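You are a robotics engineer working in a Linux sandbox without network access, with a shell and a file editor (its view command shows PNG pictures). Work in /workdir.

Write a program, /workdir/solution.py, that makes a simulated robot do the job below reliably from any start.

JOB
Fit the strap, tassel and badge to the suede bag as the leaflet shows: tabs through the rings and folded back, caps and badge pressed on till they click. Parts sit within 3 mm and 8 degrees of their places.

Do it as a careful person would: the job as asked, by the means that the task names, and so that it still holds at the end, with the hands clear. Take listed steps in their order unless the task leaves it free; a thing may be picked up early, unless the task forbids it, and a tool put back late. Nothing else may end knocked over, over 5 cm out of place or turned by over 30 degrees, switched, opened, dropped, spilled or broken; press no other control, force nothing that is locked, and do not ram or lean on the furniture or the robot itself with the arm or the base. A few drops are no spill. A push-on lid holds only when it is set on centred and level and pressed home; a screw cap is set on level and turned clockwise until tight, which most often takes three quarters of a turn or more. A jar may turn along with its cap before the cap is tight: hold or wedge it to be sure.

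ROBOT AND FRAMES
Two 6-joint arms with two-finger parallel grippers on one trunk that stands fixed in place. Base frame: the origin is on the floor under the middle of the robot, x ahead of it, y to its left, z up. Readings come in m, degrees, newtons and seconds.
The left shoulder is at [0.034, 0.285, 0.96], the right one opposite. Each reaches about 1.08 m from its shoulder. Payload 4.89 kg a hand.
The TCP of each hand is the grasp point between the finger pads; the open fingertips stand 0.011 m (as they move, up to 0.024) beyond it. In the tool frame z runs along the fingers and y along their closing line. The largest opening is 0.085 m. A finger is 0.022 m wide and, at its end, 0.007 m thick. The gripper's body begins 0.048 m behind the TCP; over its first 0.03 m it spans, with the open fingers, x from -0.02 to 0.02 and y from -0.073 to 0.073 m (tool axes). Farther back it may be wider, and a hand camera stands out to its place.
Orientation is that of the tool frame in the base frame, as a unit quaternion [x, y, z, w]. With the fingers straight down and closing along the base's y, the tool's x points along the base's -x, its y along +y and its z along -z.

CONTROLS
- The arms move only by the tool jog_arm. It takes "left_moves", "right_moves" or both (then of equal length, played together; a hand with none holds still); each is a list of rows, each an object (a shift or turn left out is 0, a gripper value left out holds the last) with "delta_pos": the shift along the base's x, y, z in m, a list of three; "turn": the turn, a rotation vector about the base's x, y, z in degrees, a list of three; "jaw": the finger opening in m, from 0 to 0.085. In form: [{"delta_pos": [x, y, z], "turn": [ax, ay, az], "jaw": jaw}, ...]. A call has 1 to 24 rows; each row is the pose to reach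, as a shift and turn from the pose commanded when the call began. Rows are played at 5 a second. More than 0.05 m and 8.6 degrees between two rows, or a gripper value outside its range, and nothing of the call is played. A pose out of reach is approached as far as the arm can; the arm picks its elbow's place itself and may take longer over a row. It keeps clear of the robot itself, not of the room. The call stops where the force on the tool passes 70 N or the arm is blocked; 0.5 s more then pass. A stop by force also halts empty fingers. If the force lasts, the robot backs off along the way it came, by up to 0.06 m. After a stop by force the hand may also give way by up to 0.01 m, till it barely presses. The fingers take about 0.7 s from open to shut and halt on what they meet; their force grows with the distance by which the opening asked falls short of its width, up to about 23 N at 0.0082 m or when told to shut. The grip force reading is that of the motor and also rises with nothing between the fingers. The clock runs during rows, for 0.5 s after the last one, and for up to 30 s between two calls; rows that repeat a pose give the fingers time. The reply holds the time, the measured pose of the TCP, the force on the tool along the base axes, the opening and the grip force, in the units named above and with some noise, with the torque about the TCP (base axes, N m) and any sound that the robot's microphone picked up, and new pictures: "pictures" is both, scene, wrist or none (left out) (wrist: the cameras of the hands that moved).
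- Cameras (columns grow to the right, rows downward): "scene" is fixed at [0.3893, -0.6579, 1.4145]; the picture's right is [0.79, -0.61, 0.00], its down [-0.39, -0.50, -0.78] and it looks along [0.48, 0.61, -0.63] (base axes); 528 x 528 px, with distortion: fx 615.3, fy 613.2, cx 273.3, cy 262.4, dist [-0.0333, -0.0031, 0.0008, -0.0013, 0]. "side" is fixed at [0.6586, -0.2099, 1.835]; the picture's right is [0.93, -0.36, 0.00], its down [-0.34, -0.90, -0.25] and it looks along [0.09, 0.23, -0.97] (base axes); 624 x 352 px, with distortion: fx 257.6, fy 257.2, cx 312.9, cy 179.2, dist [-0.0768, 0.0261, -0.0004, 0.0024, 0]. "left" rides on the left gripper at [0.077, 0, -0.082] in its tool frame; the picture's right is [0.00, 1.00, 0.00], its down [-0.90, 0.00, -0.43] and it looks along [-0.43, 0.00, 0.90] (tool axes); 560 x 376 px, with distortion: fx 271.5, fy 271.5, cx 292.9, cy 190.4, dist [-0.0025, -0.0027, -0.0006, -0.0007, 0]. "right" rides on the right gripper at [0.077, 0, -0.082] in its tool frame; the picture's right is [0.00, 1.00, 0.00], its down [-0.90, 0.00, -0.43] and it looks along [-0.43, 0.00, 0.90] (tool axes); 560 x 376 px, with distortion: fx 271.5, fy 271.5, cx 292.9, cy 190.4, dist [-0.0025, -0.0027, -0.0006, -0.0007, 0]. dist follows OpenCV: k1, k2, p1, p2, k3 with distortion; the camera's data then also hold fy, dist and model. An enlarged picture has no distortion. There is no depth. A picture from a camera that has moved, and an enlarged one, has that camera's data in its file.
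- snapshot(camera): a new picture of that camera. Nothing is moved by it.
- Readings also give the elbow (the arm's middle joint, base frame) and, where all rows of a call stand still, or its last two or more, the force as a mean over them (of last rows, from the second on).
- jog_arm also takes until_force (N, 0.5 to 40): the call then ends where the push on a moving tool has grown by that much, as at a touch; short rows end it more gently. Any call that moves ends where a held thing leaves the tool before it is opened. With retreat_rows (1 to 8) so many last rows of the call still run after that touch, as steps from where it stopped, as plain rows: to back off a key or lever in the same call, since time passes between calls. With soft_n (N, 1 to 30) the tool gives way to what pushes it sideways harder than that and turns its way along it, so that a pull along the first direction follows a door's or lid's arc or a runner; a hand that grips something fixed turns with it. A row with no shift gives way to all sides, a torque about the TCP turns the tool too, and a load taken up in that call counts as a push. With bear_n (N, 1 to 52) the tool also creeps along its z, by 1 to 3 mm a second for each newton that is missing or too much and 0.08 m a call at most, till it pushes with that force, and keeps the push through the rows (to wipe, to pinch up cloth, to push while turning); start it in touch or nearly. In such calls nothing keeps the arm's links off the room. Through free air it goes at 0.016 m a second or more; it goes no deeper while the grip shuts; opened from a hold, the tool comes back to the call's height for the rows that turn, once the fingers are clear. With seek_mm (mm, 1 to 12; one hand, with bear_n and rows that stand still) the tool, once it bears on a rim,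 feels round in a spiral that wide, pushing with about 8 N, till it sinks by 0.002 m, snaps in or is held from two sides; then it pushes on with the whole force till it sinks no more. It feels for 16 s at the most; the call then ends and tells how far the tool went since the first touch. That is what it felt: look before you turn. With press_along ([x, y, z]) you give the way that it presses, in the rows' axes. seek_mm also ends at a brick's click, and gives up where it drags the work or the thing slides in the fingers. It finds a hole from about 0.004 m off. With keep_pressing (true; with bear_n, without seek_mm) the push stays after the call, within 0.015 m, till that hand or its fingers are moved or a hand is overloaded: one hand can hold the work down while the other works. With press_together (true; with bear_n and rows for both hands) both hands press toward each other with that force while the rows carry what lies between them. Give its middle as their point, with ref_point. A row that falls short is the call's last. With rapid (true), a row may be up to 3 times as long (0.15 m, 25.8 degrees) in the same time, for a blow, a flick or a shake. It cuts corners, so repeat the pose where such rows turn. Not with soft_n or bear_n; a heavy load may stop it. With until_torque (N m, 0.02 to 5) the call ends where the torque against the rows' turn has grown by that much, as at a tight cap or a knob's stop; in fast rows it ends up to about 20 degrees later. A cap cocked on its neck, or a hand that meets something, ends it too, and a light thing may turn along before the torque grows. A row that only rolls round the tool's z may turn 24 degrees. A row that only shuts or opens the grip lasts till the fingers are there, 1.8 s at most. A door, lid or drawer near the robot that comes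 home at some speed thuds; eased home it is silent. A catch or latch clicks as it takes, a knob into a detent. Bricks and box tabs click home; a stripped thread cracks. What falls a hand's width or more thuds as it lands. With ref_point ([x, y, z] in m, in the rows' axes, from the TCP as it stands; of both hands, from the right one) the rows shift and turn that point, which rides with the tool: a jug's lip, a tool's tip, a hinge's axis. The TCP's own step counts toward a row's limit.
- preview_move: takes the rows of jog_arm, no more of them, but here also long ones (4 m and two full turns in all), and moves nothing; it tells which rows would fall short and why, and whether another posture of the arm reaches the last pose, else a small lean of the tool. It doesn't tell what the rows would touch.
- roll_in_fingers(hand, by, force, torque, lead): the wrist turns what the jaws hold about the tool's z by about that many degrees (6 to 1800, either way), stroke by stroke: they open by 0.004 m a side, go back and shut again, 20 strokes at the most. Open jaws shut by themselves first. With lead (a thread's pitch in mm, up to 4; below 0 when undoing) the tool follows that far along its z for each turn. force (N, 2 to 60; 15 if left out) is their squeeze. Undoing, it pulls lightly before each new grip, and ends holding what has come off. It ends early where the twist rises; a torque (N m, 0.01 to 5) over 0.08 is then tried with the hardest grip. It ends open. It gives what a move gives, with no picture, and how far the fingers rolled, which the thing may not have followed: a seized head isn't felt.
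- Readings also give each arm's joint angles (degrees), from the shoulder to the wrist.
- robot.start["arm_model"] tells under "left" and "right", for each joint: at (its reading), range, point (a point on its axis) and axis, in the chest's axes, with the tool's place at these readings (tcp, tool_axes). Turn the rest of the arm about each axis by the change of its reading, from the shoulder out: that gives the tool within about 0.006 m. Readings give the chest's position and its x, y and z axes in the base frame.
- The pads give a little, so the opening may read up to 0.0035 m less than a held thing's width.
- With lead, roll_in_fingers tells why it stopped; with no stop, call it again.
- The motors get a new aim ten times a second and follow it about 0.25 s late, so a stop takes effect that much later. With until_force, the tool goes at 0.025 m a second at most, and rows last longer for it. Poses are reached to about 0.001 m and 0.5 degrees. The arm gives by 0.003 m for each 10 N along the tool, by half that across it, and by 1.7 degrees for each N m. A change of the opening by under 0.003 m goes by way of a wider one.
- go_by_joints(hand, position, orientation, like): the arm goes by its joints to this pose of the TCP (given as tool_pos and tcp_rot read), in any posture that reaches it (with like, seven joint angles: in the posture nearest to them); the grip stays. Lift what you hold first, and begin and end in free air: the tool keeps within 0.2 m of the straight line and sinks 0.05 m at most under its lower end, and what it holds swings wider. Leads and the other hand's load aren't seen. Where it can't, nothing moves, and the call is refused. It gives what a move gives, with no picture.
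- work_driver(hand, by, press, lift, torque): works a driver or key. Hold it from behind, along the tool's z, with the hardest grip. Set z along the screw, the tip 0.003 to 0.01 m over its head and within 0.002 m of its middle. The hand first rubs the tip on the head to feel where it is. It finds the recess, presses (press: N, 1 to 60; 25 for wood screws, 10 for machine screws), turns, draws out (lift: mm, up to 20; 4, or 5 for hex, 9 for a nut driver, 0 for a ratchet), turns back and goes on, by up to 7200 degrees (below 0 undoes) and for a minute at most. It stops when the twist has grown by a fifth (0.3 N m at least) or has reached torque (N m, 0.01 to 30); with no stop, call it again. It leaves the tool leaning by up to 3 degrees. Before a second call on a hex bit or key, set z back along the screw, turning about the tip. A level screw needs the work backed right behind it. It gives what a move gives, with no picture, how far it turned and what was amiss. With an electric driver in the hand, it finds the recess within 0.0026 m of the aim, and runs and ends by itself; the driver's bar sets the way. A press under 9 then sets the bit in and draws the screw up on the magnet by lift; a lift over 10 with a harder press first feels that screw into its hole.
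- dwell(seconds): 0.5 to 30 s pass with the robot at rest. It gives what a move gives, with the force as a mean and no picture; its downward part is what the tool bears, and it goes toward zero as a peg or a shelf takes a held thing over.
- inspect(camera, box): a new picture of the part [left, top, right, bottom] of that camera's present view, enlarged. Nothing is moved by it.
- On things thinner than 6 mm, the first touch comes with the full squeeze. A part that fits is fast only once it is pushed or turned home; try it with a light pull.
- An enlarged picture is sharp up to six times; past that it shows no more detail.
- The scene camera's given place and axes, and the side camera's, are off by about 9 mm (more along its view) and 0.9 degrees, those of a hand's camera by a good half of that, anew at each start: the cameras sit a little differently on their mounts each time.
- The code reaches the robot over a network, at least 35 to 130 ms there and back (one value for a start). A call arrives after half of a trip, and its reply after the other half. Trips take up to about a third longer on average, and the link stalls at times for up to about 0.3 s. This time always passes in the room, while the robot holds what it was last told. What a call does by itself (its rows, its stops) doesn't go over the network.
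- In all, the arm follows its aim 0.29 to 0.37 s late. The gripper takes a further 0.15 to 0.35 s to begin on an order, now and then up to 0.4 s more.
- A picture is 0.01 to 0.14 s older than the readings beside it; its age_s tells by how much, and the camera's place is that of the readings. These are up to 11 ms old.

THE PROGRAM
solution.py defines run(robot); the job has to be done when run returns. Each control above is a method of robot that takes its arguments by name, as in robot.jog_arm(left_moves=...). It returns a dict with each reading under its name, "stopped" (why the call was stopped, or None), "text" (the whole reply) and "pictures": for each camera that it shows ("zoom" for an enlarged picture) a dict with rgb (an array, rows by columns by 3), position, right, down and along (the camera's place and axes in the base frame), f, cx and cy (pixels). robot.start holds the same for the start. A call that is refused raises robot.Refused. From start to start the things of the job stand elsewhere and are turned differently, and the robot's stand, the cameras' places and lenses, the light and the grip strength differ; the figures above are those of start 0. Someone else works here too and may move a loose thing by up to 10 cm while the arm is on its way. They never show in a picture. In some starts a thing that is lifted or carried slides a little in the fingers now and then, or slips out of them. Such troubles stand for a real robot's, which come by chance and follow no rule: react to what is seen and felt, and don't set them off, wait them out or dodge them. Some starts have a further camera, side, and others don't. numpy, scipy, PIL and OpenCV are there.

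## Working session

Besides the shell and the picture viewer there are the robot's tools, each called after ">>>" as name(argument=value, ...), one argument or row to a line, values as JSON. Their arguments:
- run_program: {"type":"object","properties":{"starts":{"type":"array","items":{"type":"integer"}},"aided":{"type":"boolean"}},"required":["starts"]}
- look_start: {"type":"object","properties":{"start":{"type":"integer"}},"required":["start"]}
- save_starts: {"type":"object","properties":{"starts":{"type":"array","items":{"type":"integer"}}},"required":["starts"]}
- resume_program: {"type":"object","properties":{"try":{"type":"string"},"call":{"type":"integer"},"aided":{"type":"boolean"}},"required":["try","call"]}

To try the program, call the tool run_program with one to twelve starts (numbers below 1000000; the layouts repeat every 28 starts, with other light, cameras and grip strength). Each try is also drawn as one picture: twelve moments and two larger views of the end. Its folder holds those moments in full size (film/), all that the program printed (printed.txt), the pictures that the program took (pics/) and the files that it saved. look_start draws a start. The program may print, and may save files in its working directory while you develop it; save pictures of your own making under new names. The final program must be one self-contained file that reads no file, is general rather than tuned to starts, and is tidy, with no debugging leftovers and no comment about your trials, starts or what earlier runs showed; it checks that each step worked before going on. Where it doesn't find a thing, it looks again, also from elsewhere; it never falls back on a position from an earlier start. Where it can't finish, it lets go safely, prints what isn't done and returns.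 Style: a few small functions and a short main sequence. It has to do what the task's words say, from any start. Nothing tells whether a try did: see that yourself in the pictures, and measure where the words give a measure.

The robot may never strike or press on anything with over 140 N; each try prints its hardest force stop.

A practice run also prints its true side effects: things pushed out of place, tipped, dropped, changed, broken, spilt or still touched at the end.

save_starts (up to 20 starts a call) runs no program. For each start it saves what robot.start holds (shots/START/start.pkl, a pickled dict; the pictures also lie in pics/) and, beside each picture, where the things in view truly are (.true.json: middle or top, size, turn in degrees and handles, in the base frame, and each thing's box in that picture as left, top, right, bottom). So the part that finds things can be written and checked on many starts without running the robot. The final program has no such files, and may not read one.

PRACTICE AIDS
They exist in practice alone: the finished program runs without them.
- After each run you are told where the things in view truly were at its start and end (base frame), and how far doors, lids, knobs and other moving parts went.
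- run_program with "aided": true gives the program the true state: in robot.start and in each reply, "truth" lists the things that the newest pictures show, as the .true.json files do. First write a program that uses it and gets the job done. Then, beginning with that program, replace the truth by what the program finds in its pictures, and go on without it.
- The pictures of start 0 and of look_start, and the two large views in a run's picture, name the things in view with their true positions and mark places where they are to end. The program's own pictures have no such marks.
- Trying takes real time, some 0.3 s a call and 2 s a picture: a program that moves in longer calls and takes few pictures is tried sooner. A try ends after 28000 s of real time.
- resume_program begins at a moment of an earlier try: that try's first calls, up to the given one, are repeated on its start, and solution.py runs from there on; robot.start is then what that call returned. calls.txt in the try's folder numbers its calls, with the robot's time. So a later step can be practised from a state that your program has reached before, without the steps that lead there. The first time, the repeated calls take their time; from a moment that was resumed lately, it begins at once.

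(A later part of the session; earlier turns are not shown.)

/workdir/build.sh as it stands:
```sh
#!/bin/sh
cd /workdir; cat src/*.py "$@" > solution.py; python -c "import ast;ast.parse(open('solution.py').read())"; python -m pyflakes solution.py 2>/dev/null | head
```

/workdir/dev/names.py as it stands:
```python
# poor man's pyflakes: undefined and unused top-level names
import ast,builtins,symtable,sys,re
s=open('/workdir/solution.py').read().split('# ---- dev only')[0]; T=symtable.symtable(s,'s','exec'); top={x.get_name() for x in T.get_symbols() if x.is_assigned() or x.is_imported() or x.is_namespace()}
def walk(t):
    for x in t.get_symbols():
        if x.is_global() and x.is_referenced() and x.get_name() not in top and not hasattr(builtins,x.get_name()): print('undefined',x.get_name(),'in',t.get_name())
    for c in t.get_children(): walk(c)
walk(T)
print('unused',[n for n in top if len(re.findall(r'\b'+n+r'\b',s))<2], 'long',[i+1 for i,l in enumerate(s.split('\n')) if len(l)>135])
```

>>> run_program(
  starts=[51,79,120,121,122,123,125,126,127,128],
  aided=true,
)

```text
start 51: the program ran to its end; ended at 757 s after 455 calls; force stops 0; side effects: none; picture: runs/032_start51/film.png
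truly, at the start (base frame, m): tan suede bag middle [0.729, 0.092, 0.775], turned -87.0 degrees; red tassel middle [0.652, -0.232, 0.756], turned 145.0 degrees; strap ring middle [0.656, 0.371, 0.745], turned -62.0 degrees; strap ring middle [0.736, 0.319, 0.745], turned -87.0 degrees; rivet cap middle [0.775, -0.347, 0.745], turned -127.0 degrees; rivet cap middle [0.817, -0.19, 0.754], turned 87.0 degrees; rivet cap middle [0.916, -0.22, 0.745], turned -49.0 degrees; rivet cap middle [0.885, 0.002, 0.745], turned -2.0 degrees; rivet cap middle [0.949, -0.262, 0.745], turned -44.0 degrees; brass badge middle [0.721, -0.257, 0.761], turned -92.0 degrees; left leather tab middle [0.795, 0.186, 0.831], turned to 0.0 degrees (shut 90.0, open 0.0); middle leather tab middle [0.753, 0.093, 0.821], turned to -0.0 degrees (shut 90.0, open 0.0); looped shoulder strap middle [0.825, 0.385, 0.749], its own corners [[0.676, 0.367, 0.746], [0.751, 0.332, 0.746], [0.752, 0.308, 0.746], [0.665, 0.389, 0.746]], 92% lying open; rivet board middle [0.711, -0.207, 0.749], turned -92.0 degrees; right leather tab middle [0.803, 0.006, 0.831], turned to 0.0 degrees (shut 90.0, open 0.0); leaflet middle [1.075, 0.089, 0.873], turned -84.0 degrees
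truly, at the end (base frame, m): tan suede bag middle [0.735, 0.079, 0.775], turned 0.0 degrees; red tassel middle [0.735, 0.069, 0.803], turned -180.0 degrees; strap ring middle [0.645, 0.176, 0.801], turned 1.0 degrees; strap ring middle [0.825, 0.176, 0.801], turned -2.0 degrees; rivet cap middle [0.645, 0.129, 0.81], turned -74.0 degrees; rivet cap middle [0.735, 0.128, 0.81], turned 151.0 degrees; rivet cap middle [0.825, 0.129, 0.81], turned -25.0 degrees; rivet cap middle [0.825, 0.107, 0.81], turned 23.0 degrees; rivet cap middle [0.645, 0.107, 0.81], turned 4.0 degrees; brass badge middle [0.81, 0.038, 0.8], turned 0.0 degrees; looped shoulder strap middle [0.738, 0.307, 0.77], its own corners [[0.657, 0.192, 0.8], [0.813, 0.192, 0.8], [0.837, 0.191, 0.8], [0.633, 0.191, 0.8]], 95% lying open; left leather tab middle [0.645, 0.122, 0.803], turned to 90.0 degrees (shut 90.0, open 0.0)
truly, parts that move: left leather tab turns from 90 (shut) to 0 (open) degrees: 0 at the start, 0 to 90 on the way, 90 at the end; middle leather tab turns from 90 (shut) to 0 (open) degrees: -0 at the start, -0.3 to 90 on the way, 90 at the end; right leather tab turns from 90 (shut) to 0 (open) degrees: 0 at the start, 0 to 90 on the way, 90 at the end
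[455 t757] Strap, tassel and badge are fitted.
[455 t757] real 794 pics 135

start 79: the program ran to its end; ended at 741 s after 445 calls; force stops 0; side effects: none; picture: runs/032_start79/film.png
truly, at the start (base frame, m): tan suede bag middle [0.729, 0.092, 0.775], turned -87.0 degrees; red tassel middle [0.652, -0.232, 0.756], turned 145.0 degrees; strap ring middle [0.656, 0.371, 0.745], turned -62.0 degrees; strap ring middle [0.736, 0.319, 0.745], turned -87.0 degrees; rivet cap middle [0.775, -0.347, 0.745], turned -127.0 degrees; rivet cap middle [0.817, -0.19, 0.754], turned 87.0 degrees; rivet cap middle [0.916, -0.22, 0.745], turned -49.0 degrees; rivet cap middle [0.885, 0.002, 0.745], turned -2.0 degrees; rivet cap middle [0.949, -0.262, 0.745], turned -44.0 degrees; brass badge middle [0.721, -0.257, 0.761], turned -92.0 degrees; left leather tab middle [0.795, 0.186, 0.831], turned to 0.0 degrees (shut 90.0, open 0.0); middle leather tab middle [0.753, 0.093, 0.821], turned to -0.0 degrees (shut 90.0, open 0.0); looped shoulder strap middle [0.825, 0.385, 0.749], its own corners [[0.676, 0.367, 0.746], [0.751, 0.332, 0.746], [0.752, 0.308, 0.746], [0.665, 0.389, 0.746]], 92% lying open; rivet board middle [0.711, -0.207, 0.749], turned -92.0 degrees; right leather tab middle [0.803, 0.006, 0.831], turned to 0.0 degrees (shut 90.0, open 0.0)
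truly, at the end (base frame, m): tan suede bag middle [0.735, 0.085, 0.775], turned 0.0 degrees; red tassel middle [0.735, 0.072, 0.803], turned 179.0 degrees; strap ring middle [0.646, 0.181, 0.801], turned 1.0 degrees; strap ring middle [0.826, 0.18, 0.801], turned -3.0 degrees; rivet cap middle [0.825, 0.134, 0.81], turned -86.0 degrees; rivet cap middle [0.645, 0.113, 0.81], turned -7.0 degrees; rivet cap middle [0.645, 0.135, 0.81], turned -10.0 degrees; rivet cap middle [0.825, 0.112, 0.81], turned 16.0 degrees; rivet cap middle [0.735, 0.133, 0.81], turned -2.0 degrees; brass badge middle [0.81, 0.043, 0.8], turned 0.0 degrees; looped shoulder strap middle [0.74, 0.311, 0.769], its own corners [[0.658, 0.197, 0.8], [0.815, 0.197, 0.8], [0.839, 0.195, 0.8], [0.634, 0.197, 0.8]], 98% lying open; left leather tab middle [0.645, 0.128, 0.803], turned to 89.9 degrees (shut 90.0, open 0.0)
truly, parts that move: left leather tab turns from 90 (shut) to 0 (open) degrees: 0 at the start, 0 to 90 on the way, 89.9 at the end; middle leather tab turns from 90 (shut) to 0 (open) degrees: -0 at the start, -0.5 to 90 on the way, 90 at the end; right leather tab turns from 90 (shut) to 0 (open) degrees: 0 at the start, 0 to 90 on the way, 89.9 at the end
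[445 t741] Strap, tassel and badge are fitted.
[445 t741] real 776 pics 138

start 120: the program ran to its end; ended at 791 s after 484 calls; force stops 0; side effects: none; picture: runs/032_start120/film.png
truly, at the start (base frame, m): tan suede bag middle [0.851, 0.073, 0.775], turned 178.0 degrees; red tassel middle [0.652, -0.214, 0.756], turned 108.0 degrees; strap ring middle [0.75, 0.505, 0.745], turned 159.0 degrees; strap ring middle [0.661, 0.3, 0.745], turned -166.0 degrees; rivet cap middle [0.894, -0.103, 0.745], turned -77.0 degrees; rivet cap middle [0.923, -0.151, 0.745], turned -171.0 degrees; rivet cap middle [0.852, -0.171, 0.754], turned 109.0 degrees; rivet cap middle [0.881, -0.357, 0.745], turned -46.0 degrees; rivet cap middle [0.695, -0.285, 0.754], turned -67.0 degrees; brass badge middle [0.756, -0.234, 0.761], turned -82.0 degrees; looped shoulder strap middle [0.691, 0.293, 0.76], its own corners [[0.733, 0.494, 0.745], [0.677, 0.288, 0.746], [0.653, 0.282, 0.746], [0.755, 0.485, 0.745]], 79% lying open; right leather tab middle [0.758, 0.006, 0.831], turned to -0.0 degrees (shut 90.0, open 0.0); middle leather tab middle [0.85, 0.049, 0.821], turned to 0.0 degrees (shut 90.0, open 0.0); rivet board middle [0.737, -0.186, 0.749], turned -82.0 degrees; left leather tab middle [0.938, 0.0, 0.831], turned to -0.0 degrees (shut 90.0, open 0.0)
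truly, at the end (base frame, m): tan suede bag middle [0.741, 0.083, 0.775], turned 1.0 degrees; red tassel middle [0.741, 0.071, 0.803], turned -178.0 degrees; strap ring middle [0.648, 0.178, 0.801], turned 4.0 degrees; strap ring middle [0.83, 0.181, 0.801], turned 0.0 degrees; rivet cap middle [0.65, 0.131, 0.81], turned -34.0 degrees; rivet cap middle [0.83, 0.135, 0.81], turned -147.0 degrees; rivet cap middle [0.74, 0.132, 0.81], turned 130.0 degrees; rivet cap middle [0.651, 0.109, 0.81], turned 31.0 degrees; rivet cap middle [0.831, 0.113, 0.81], turned -25.0 degrees; brass badge middle [0.817, 0.043, 0.8], turned 2.0 degrees; looped shoulder strap middle [0.732, 0.309, 0.769], its own corners [[0.659, 0.195, 0.8], [0.819, 0.197, 0.8], [0.843, 0.197, 0.8], [0.635, 0.193, 0.8]], 95% lying open; left leather tab middle [0.65, 0.124, 0.803], turned to 89.9 degrees (shut 90.0, open 0.0)
truly, parts that move: right leather tab turns from 90 (shut) to 0 (open) degrees: -0 at the start, -0 to 90 on the way, 89.9 at the end; middle leather tab turns from 90 (shut) to 0 (open) degrees: 0 at the start, -0.4 to 90 on the way, 90 at the end; left leather tab turns from 90 (shut) to 0 (open) degrees: -0 at the start, -0 to 90 on the way, 89.9 at the end
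[484 t791] Strap, tassel and badge are fitted.
[484 t791] real 815 pics 146

start 121: the program ran to its end; ended at 805 s after 489 calls; force stops 0; side effects: none; picture: runs/032_start121/film.png
truly, at the start (base frame, m): tan suede bag middle [0.858, -0.072, 0.775], turned -151.0 degrees; red tassel middle [0.723, -0.536, 0.756], turned -112.0 degrees; strap ring middle [0.649, 0.312, 0.746], turned -73.0 degrees; strap ring middle [0.676, 0.252, 0.745], turned 84.0 degrees; rivet cap middle [0.683, -0.422, 0.754], turned -62.0 degrees; rivet cap middle [0.852, -0.368, 0.754], turned -175.0 degrees; rivet cap middle [0.967, -0.335, 0.745], turned 140.0 degrees; rivet cap middle [0.694, -0.303, 0.745], turned 96.0 degrees; rivet cap middle [0.822, -0.299, 0.745], turned -156.0 degrees; brass badge middle [0.825, -0.489, 0.761], turned -81.0 degrees; right leather tab middle [0.813, -0.177, 0.831], turned to 0.0 degrees (shut 90.0, open 0.0); rivet board middle [0.805, -0.441, 0.749], turned -81.0 degrees; middle leather tab middle [0.87, -0.093, 0.821], turned to -0.0 degrees (shut 90.0, open 0.0); left leather tab middle [0.971, -0.091, 0.831], turned to 0.0 degrees (shut 90.0, open 0.0); looped shoulder strap middle [0.592, 0.272, 0.657], its own corners [[0.637, 0.296, 0.746], [0.659, 0.241, 0.745], [0.661, 0.265, 0.746], [0.63, 0.318, 0.746]], 56% lying open
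truly, at the end (base frame, m): tan suede bag middle [0.78, 0.007, 0.775], turned 0.0 degrees; red tassel middle [0.78, -0.006, 0.803], turned 180.0 degrees; strap ring middle [0.691, 0.104, 0.801], turned 4.0 degrees; strap ring middle [0.871, 0.103, 0.801], turned -2.0 degrees; rivet cap middle [0.87, 0.034, 0.81], turned -6.0 degrees; rivet cap middle [0.69, 0.034, 0.81], turned -94.0 degrees; rivet cap middle [0.87, 0.056, 0.81], turned 168.0 degrees; rivet cap middle [0.69, 0.056, 0.81], turned 130.0 degrees; rivet cap middle [0.78, 0.055, 0.81], turned -140.0 degrees; brass badge middle [0.855, -0.035, 0.8], turned 0.0 degrees
truly, parts that move: right leather tab turns from 90 (shut) to 0 (open) degrees: 0 at the start, 0 to 90 on the way, 89.9 at the end; middle leather tab turns from 90 (shut) to 0 (open) degrees: -0 at the start, -15.5 to 90 on the way, 90 at the end; left leather tab turns from 90 (shut) to 0 (open) degrees: 0 at the start, 0 to 90 on the way, 89.9 at the end
[368 t614] hang the tassel: the tassel slipped out of the fingers
[489 t805] Strap, tassel and badge are fitted.
[489 t805] real 938 pics 148

start 122: the program ran to its end; ended at 823 s after 533 calls; force stops 0; side effects: none; picture: runs/032_start122/film.png
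truly, at the start (base frame, m): tan suede bag middle [0.766, -0.098, 0.775], turned -90.0 degrees; red tassel middle [0.633, -0.485, 0.758], turned 76.0 degrees; strap ring middle [0.718, 0.325, 0.745], turned -139.0 degrees; strap ring middle [0.709, 0.167, 0.745], turned 171.0 degrees; rivet cap middle [0.905, -0.325, 0.745], turned -65.0 degrees; rivet cap middle [0.858, -0.546, 0.745], turned 155.0 degrees; rivet cap middle [0.824, -0.278, 0.745], turned -102.0 degrees; rivet cap middle [0.865, -0.505, 0.754], turned -115.0 degrees; rivet cap middle [0.924, -0.262, 0.745], turned -114.0 degrees; brass badge middle [0.761, -0.459, 0.761], turned -91.0 degrees; right leather tab middle [0.836, -0.189, 0.831], turned to 0.0 degrees (shut 90.0, open 0.0); rivet board middle [0.75, -0.409, 0.749], turned -91.0 degrees; middle leather tab middle [0.791, -0.098, 0.821], turned to -0.0 degrees (shut 90.0, open 0.0); looped shoulder strap middle [0.778, 0.148, 0.758], its own corners [[0.719, 0.305, 0.745], [0.719, 0.149, 0.745], [0.695, 0.153, 0.746], [0.737, 0.321, 0.745]], 96% lying open; left leather tab middle [0.837, -0.009, 0.831], turned to 0.0 degrees (shut 90.0, open 0.0)
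truly, at the end (base frame, m): tan suede bag middle [0.727, -0.112, 0.775], turned 0.0 degrees; red tassel middle [0.726, -0.123, 0.803], turned -179.0 degrees; strap ring middle [0.636, -0.017, 0.801], turned 3.0 degrees; strap ring middle [0.815, -0.016, 0.801], turned -1.0 degrees; rivet cap middle [0.636, -0.085, 0.81], turned 11.0 degrees; rivet cap middle [0.726, -0.064, 0.81], turned -172.0 degrees; rivet cap middle [0.636, -0.063, 0.81], turned -63.0 degrees; rivet cap middle [0.816, -0.084, 0.81], turned -17.0 degrees; rivet cap middle [0.816, -0.062, 0.81], turned -78.0 degrees; brass badge middle [0.802, -0.153, 0.8], turned 0.0 degrees
truly, parts that move: right leather tab turns from 90 (shut) to 0 (open) degrees: 0 at the start, 0 to 90 on the way, 89.9 at the end; middle leather tab turns from 90 (shut) to 0 (open) degrees: -0 at the start, -0.9 to 90 on the way, 90 at the end; left leather tab turns from 90 (shut) to 0 (open) degrees: 0 at the start, 0 to 90 on the way, 90 at the end
[59 t84] lay out the bag: the bag did not follow: stopped in row 20 (right hand): the held thing left the tool; the commanded pose is now the measured one
[310 t494] press on cap 1 of the left-hand tab: the cap is no longer where it was
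[533 t823] Strap, tassel and badge are fitted.
[533 t823] real 917 pics 167

start 123: the program ran to its end; ended at 763 s after 466 calls; force stops 0; side effects: none; picture: runs/032_start123/film.png
truly, at the start (base frame, m): tan suede bag middle [0.744, 0.077, 0.775], turned -90.0 degrees; red tassel middle [0.768, -0.235, 0.756], turned 76.0 degrees; strap ring middle [0.753, 0.432, 0.745], turned -5.0 degrees; strap ring middle [0.679, 0.372, 0.749], turned 45.0 degrees; rivet cap middle [0.9, -0.035, 0.745], turned 177.0 degrees; rivet cap middle [0.894, -0.129, 0.754], turned -136.0 degrees; rivet cap middle [0.878, -0.415, 0.745], turned 16.0 degrees; rivet cap middle [0.603, -0.001, 0.745], turned 45.0 degrees; rivet cap middle [1.003, -0.259, 0.745], turned 64.0 degrees; brass badge middle [0.847, -0.287, 0.761], turned -72.0 degrees; left leather tab middle [0.815, 0.167, 0.831], turned to 0.0 degrees (shut 90.0, open 0.0); middle leather tab middle [0.769, 0.077, 0.821], turned to -0.0 degrees (shut 90.0, open 0.0); rivet board middle [0.821, -0.243, 0.749], turned -72.0 degrees; right leather tab middle [0.815, -0.013, 0.831], turned to 0.0 degrees (shut 90.0, open 0.0)
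truly, at the end (base frame, m): tan suede bag middle [0.716, 0.124, 0.775], turned -9.0 degrees; red tassel middle [0.713, 0.111, 0.803], turned 170.0 degrees; strap ring middle [0.641, 0.234, 0.801], turned -9.0 degrees; strap ring middle [0.82, 0.205, 0.801], turned -12.0 degrees; rivet cap middle [0.809, 0.137, 0.81], turned -143.0 degrees; rivet cap middle [0.723, 0.172, 0.81], turned -110.0 degrees; rivet cap middle [0.631, 0.165, 0.81], turned 73.0 degrees; rivet cap middle [0.812, 0.158, 0.81], turned 30.0 degrees; rivet cap middle [0.635, 0.187, 0.81], turned 104.0 degrees; brass badge middle [0.783, 0.071, 0.8], turned -9.0 degrees; left leather tab middle [0.634, 0.18, 0.803], turned to 90.0 degrees (shut 90.0, open 0.0); looped shoulder strap middle [0.753, 0.349, 0.77], its own corners [[0.656, 0.248, 0.8], [0.812, 0.223, 0.8], [0.835, 0.218, 0.8], [0.632, 0.251, 0.8]], 100% lying open; middle leather tab middle [0.722, 0.166, 0.803], turned to 90.0 degrees (shut 90.0, open 0.0)
truly, parts that move: left leather tab turns from 90 (shut) to 0 (open) degrees: 0 at the start, 0 to 90 on the way, 90 at the end; middle leather tab turns from 90 (shut) to 0 (open) degrees: -0 at the start, -0.9 to 90 on the way, 90 at the end; right leather tab turns from 90 (shut) to 0 (open) degrees: 0 at the start, 0 to 90 on the way, 89.9 at the end
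[466 t763] Strap, tassel and badge are fitted.
[466 t763] real 881 pics 138

start 125: the program ran to its end; ended at 976 s after 586 calls; force stops 0; side effects: none; picture: runs/032_start125/film.png
truly, at the start (base frame, m): tan suede bag middle [0.779, -0.132, 0.775], turned -5.0 degrees; red tassel middle [0.613, -0.496, 0.747], turned -143.0 degrees; strap ring middle [0.745, 0.264, 0.745], turned -111.0 degrees; strap ring middle [0.63, 0.175, 0.756], turned 17.0 degrees; rivet cap middle [0.915, -0.53, 0.745], turned -115.0 degrees; rivet cap middle [0.77, -0.665, 0.745], turned -9.0 degrees; rivet cap middle [0.843, -0.385, 0.745], turned 152.0 degrees; rivet cap middle [0.631, -0.571, 0.745], turned -67.0 degrees; rivet cap middle [0.749, -0.453, 0.754], turned -9.0 degrees; brass badge middle [0.78, -0.57, 0.761], turned -90.0 degrees; left leather tab middle [0.695, -0.055, 0.831], turned to 0.0 degrees (shut 90.0, open 0.0); middle leather tab middle [0.781, -0.108, 0.821], turned to -0.0 degrees (shut 90.0, open 0.0); rivet board middle [0.768, -0.52, 0.749], turned -90.0 degrees; looped shoulder strap middle [0.78, 0.147, 0.749], its own corners [[0.755, 0.247, 0.745], [0.625, 0.158, 0.766], [0.631, 0.16, 0.743], [0.764, 0.27, 0.745]], 91% lying open; right leather tab middle [0.875, -0.069, 0.831], turned to 0.0 degrees (shut 90.0, open 0.0)
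truly, at the end (base frame, m): tan suede bag middle [0.732, -0.094, 0.775], turned 1.0 degrees; red tassel middle [0.732, -0.105, 0.803], turned -178.0 degrees; strap ring middle [0.64, 0.002, 0.801], turned 2.0 degrees; strap ring middle [0.821, 0.004, 0.801], turned -2.0 degrees; rivet cap middle [0.642, -0.068, 0.81], turned -10.0 degrees; rivet cap middle [0.641, -0.046, 0.81], turned 69.0 degrees; rivet cap middle [0.822, -0.064, 0.81], turned -112.0 degrees; rivet cap middle [0.731, -0.045, 0.81], turned 5.0 degrees; rivet cap middle [0.821, -0.042, 0.81], turned 40.0 degrees; brass badge middle [0.808, -0.134, 0.8], turned 1.0 degrees
truly, parts that move: left leather tab turns from 90 (shut) to 0 (open) degrees: 0 at the start, -13.9 to 90 on the way, 90 at the end; middle leather tab turns from 90 (shut) to 0 (open) degrees: -0 at the start, -0.4 to 90 on the way, 90 at the end; right leather tab turns from 90 (shut) to 0 (open) degrees: 0 at the start, 0 to 90 on the way, 89.7 at the end
[523 t873] press on the badge: the badge slipped out of the fingers
[586 t976] Strap, tassel and badge are fitted.
[586 t976] real 1045 pics 178

start 126: the program ran to its end; ended at 915 s after 564 calls; force stops 0; side effects: none; picture: runs/032_start126/film.png
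truly, at the start (base frame, m): tan suede bag middle [0.862, -0.067, 0.775], turned 3.0 degrees; red tassel middle [0.765, -0.529, 0.747], turned -85.0 degrees; strap ring middle [0.668, 0.304, 0.745], turned -63.0 degrees; strap ring middle [0.665, 0.144, 0.746], turned -94.0 degrees; rivet cap middle [0.856, -0.23, 0.745], turned 49.0 degrees; rivet cap middle [0.947, -0.426, 0.754], turned 40.0 degrees; rivet cap middle [0.931, -0.246, 0.745], turned -79.0 degrees; rivet cap middle [0.893, -0.256, 0.745], turned 69.0 degrees; rivet cap middle [0.748, -0.449, 0.754], turned -19.0 degrees; brass badge middle [0.845, -0.414, 0.761], turned -91.0 degrees; left leather tab middle [0.769, -0.001, 0.831], turned to 0.0 degrees (shut 90.0, open 0.0); looped shoulder strap middle [0.615, 0.244, 0.699], its own corners [[0.688, 0.301, 0.745], [0.649, 0.157, 0.746], [0.648, 0.133, 0.746], [0.677, 0.322, 0.745]], 68% lying open; rivet board middle [0.833, -0.364, 0.749], turned -91.0 degrees; middle leather tab middle [0.861, -0.043, 0.821], turned to -0.0 degrees (shut 90.0, open 0.0)
truly, at the end (base frame, m): tan suede bag middle [0.774, -0.024, 0.775], turned 0.0 degrees; red tassel middle [0.774, -0.035, 0.803], turned -180.0 degrees; strap ring middle [0.684, 0.073, 0.801], turned 3.0 degrees; strap ring middle [0.864, 0.073, 0.801], turned -2.0 degrees; rivet cap middle [0.864, 0.004, 0.81], turned 105.0 degrees; rivet cap middle [0.774, 0.025, 0.81], turned 69.0 degrees; rivet cap middle [0.684, 0.004, 0.81], turned 66.0 degrees; rivet cap middle [0.864, 0.026, 0.81], turned 41.0 degrees; rivet cap middle [0.684, 0.026, 0.81], turned 33.0 degrees; brass badge middle [0.85, -0.065, 0.8], turned 1.0 degrees
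truly, parts that move: left leather tab turns from 90 (shut) to 0 (open) degrees: 0 at the start, 0 to 90 on the way, 89.9 at the end; middle leather tab turns from 90 (shut) to 0 (open) degrees: -0 at the start, -0 to 90 on the way, 90 at the end; right leather tab turns from 90 (shut) to 0 (open) degrees: 0 at the start, 0 to 90 on the way, 89.8 at the end
[366 t617] press on cap 1 of the left-hand tab: the cap is no longer where it was
[564 t915] Strap, tassel and badge are fitted.
[564 t915] real 1053 pics 176

start 127: the program ran to its end; ended at 743 s after 455 calls; force stops 0; side effects: none; picture: runs/032_start127/film.png
truly, at the start (base frame, m): tan suede bag middle [0.74, -0.094, 0.775], turned -83.0 degrees; red tassel middle [0.904, -0.328, 0.753], turned -60.0 degrees; strap ring middle [0.668, 0.412, 0.745], turned -148.0 degrees; strap ring middle [0.731, 0.267, 0.745], turned -76.0 degrees; rivet cap middle [0.92, -0.223, 0.745], turned -159.0 degrees; rivet cap middle [0.753, -0.556, 0.745], turned -76.0 degrees; rivet cap middle [0.656, -0.442, 0.754], turned -58.0 degrees; rivet cap middle [0.87, -0.488, 0.754], turned -171.0 degrees; rivet cap middle [0.781, -0.386, 0.763], turned -92.0 degrees; brass badge middle [0.774, -0.47, 0.761], turned -92.0 degrees; left leather tab middle [0.798, 0.004, 0.831], turned to 0.0 degrees (shut 90.0, open 0.0); middle leather tab middle [0.764, -0.091, 0.821], turned to -0.0 degrees (shut 90.0, open 0.0); rivet board middle [0.763, -0.42, 0.749], turned -92.0 degrees; right leather tab middle [0.821, -0.175, 0.831], turned to 0.0 degrees (shut 90.0, open 0.0)
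truly, at the end (base frame, m): tan suede bag middle [0.736, -0.032, 0.775], turned -1.0 degrees; red tassel middle [0.735, -0.044, 0.803], turned 178.0 degrees; strap ring middle [0.648, 0.067, 0.801], turned 2.0 degrees; strap ring middle [0.829, 0.063, 0.801], turned -3.0 degrees; rivet cap middle [0.826, -0.006, 0.81], turned -84.0 degrees; rivet cap middle [0.647, -0.002, 0.81], turned 5.0 degrees; rivet cap middle [0.827, 0.016, 0.81], turned -13.0 degrees; rivet cap middle [0.737, 0.017, 0.81], turned -115.0 degrees; rivet cap middle [0.647, 0.02, 0.81], turned -31.0 degrees; brass badge middle [0.81, -0.075, 0.8], turned -1.0 degrees
truly, parts that move: left leather tab turns from 90 (shut) to 0 (open) degrees: 0 at the start, 0 to 90 on the way, 89.9 at the end; middle leather tab turns from 90 (shut) to 0 (open) degrees: -0 at the start, -0.8 to 90 on the way, 90 at the end; right leather tab turns from 90 (shut) to 0 (open) degrees: 0 at the start, 0 to 90 on the way, 90 at the end
[455 t743] Strap, tassel and badge are fitted.
[455 t743] real 828 pics 137

start 128: the program ran to its end; ended at 856 s after 528 calls; force stops 0; side effects: none; picture: runs/032_start128/film.png
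truly, at the start (base frame, m): tan suede bag middle [0.809, 0.029, 0.775], turned 1.0 degrees; red tassel middle [0.644, -0.297, 0.756], turned 100.0 degrees; strap ring middle [0.686, 0.354, 0.745], turned 169.0 degrees; strap ring middle [0.699, 0.261, 0.745], turned -100.0 degrees; rivet cap middle [0.913, -0.323, 0.745], turned 134.0 degrees; rivet cap middle [0.849, -0.181, 0.745], turned -68.0 degrees; rivet cap middle [0.677, -0.48, 0.745], turned -105.0 degrees; rivet cap middle [0.666, -0.405, 0.754], turned 28.0 degrees; rivet cap middle [0.593, -0.158, 0.745], turned 146.0 degrees; brass badge middle [0.74, -0.419, 0.761], turned -88.0 degrees; left leather tab middle [0.718, 0.097, 0.831], turned to 0.0 degrees (shut 90.0, open 0.0); middle leather tab middle [0.809, 0.053, 0.821], turned to -0.0 degrees (shut 90.0, open 0.0); looped shoulder strap middle [0.755, 0.256, 0.752], its own corners [[0.671, 0.34, 0.745], [0.716, 0.27, 0.746], [0.712, 0.247, 0.746], [0.695, 0.336, 0.745]], 77% lying open; right leather tab middle [0.898, 0.101, 0.831], turned to 0.0 degrees (shut 90.0, open 0.0); rivet board middle [0.726, -0.369, 0.749], turned -88.0 degrees
truly, at the end (base frame, m): tan suede bag middle [0.766, 0.027, 0.775], turned 1.0 degrees; red tassel middle [0.766, 0.016, 0.803], turned -179.0 degrees; strap ring middle [0.673, 0.122, 0.801], turned 5.0 degrees; strap ring middle [0.853, 0.125, 0.801], turned 5.0 degrees; rivet cap middle [0.675, 0.074, 0.81], turned 177.0 degrees; rivet cap middle [0.675, 0.052, 0.81], turned -25.0 degrees; rivet cap middle [0.855, 0.057, 0.81], turned -124.0 degrees; rivet cap middle [0.855, 0.079, 0.81], turned 60.0 degrees; rivet cap middle [0.765, 0.076, 0.81], turned 164.0 degrees; brass badge middle [0.842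, -0.012, 0.8], turned 1.0 degrees; looped shoulder strap middle [0.751, 0.255, 0.77], its own corners [[0.684, 0.139, 0.8], [0.84, 0.14, 0.8], [0.864, 0.142, 0.8], [0.66, 0.137, 0.8]], 100% lying open; rivet board middle [0.726, -0.369, 0.749], turned -88.0 degrees
truly, parts that move: left leather tab turns from 90 (shut) to 0 (open) degrees: 0 at the start, 0 to 90 on the way, 89.9 at the end; middle leather tab turns from 90 (shut) to 0 (open) degrees: -0 at the start, -0.4 to 90 on the way, 90 at the end; right leather tab turns from 90 (shut) to 0 (open) degrees: 0 at the start, 0 to 90 on the way, 89.9 at the end
[528 t856] Strap, tassel and badge are fitted.
[528 t856] real 987 pics 160
```

```bash
cd /workdir && ./build.sh && (cd dev; python names.py); wc -l solution.py; grep -n "open(\|pickle\|trace\|truth" solution.py | head -20; diff -r src bak/src9 && echo same
```

```text
unused [] long []
2034 solution.py
same
```

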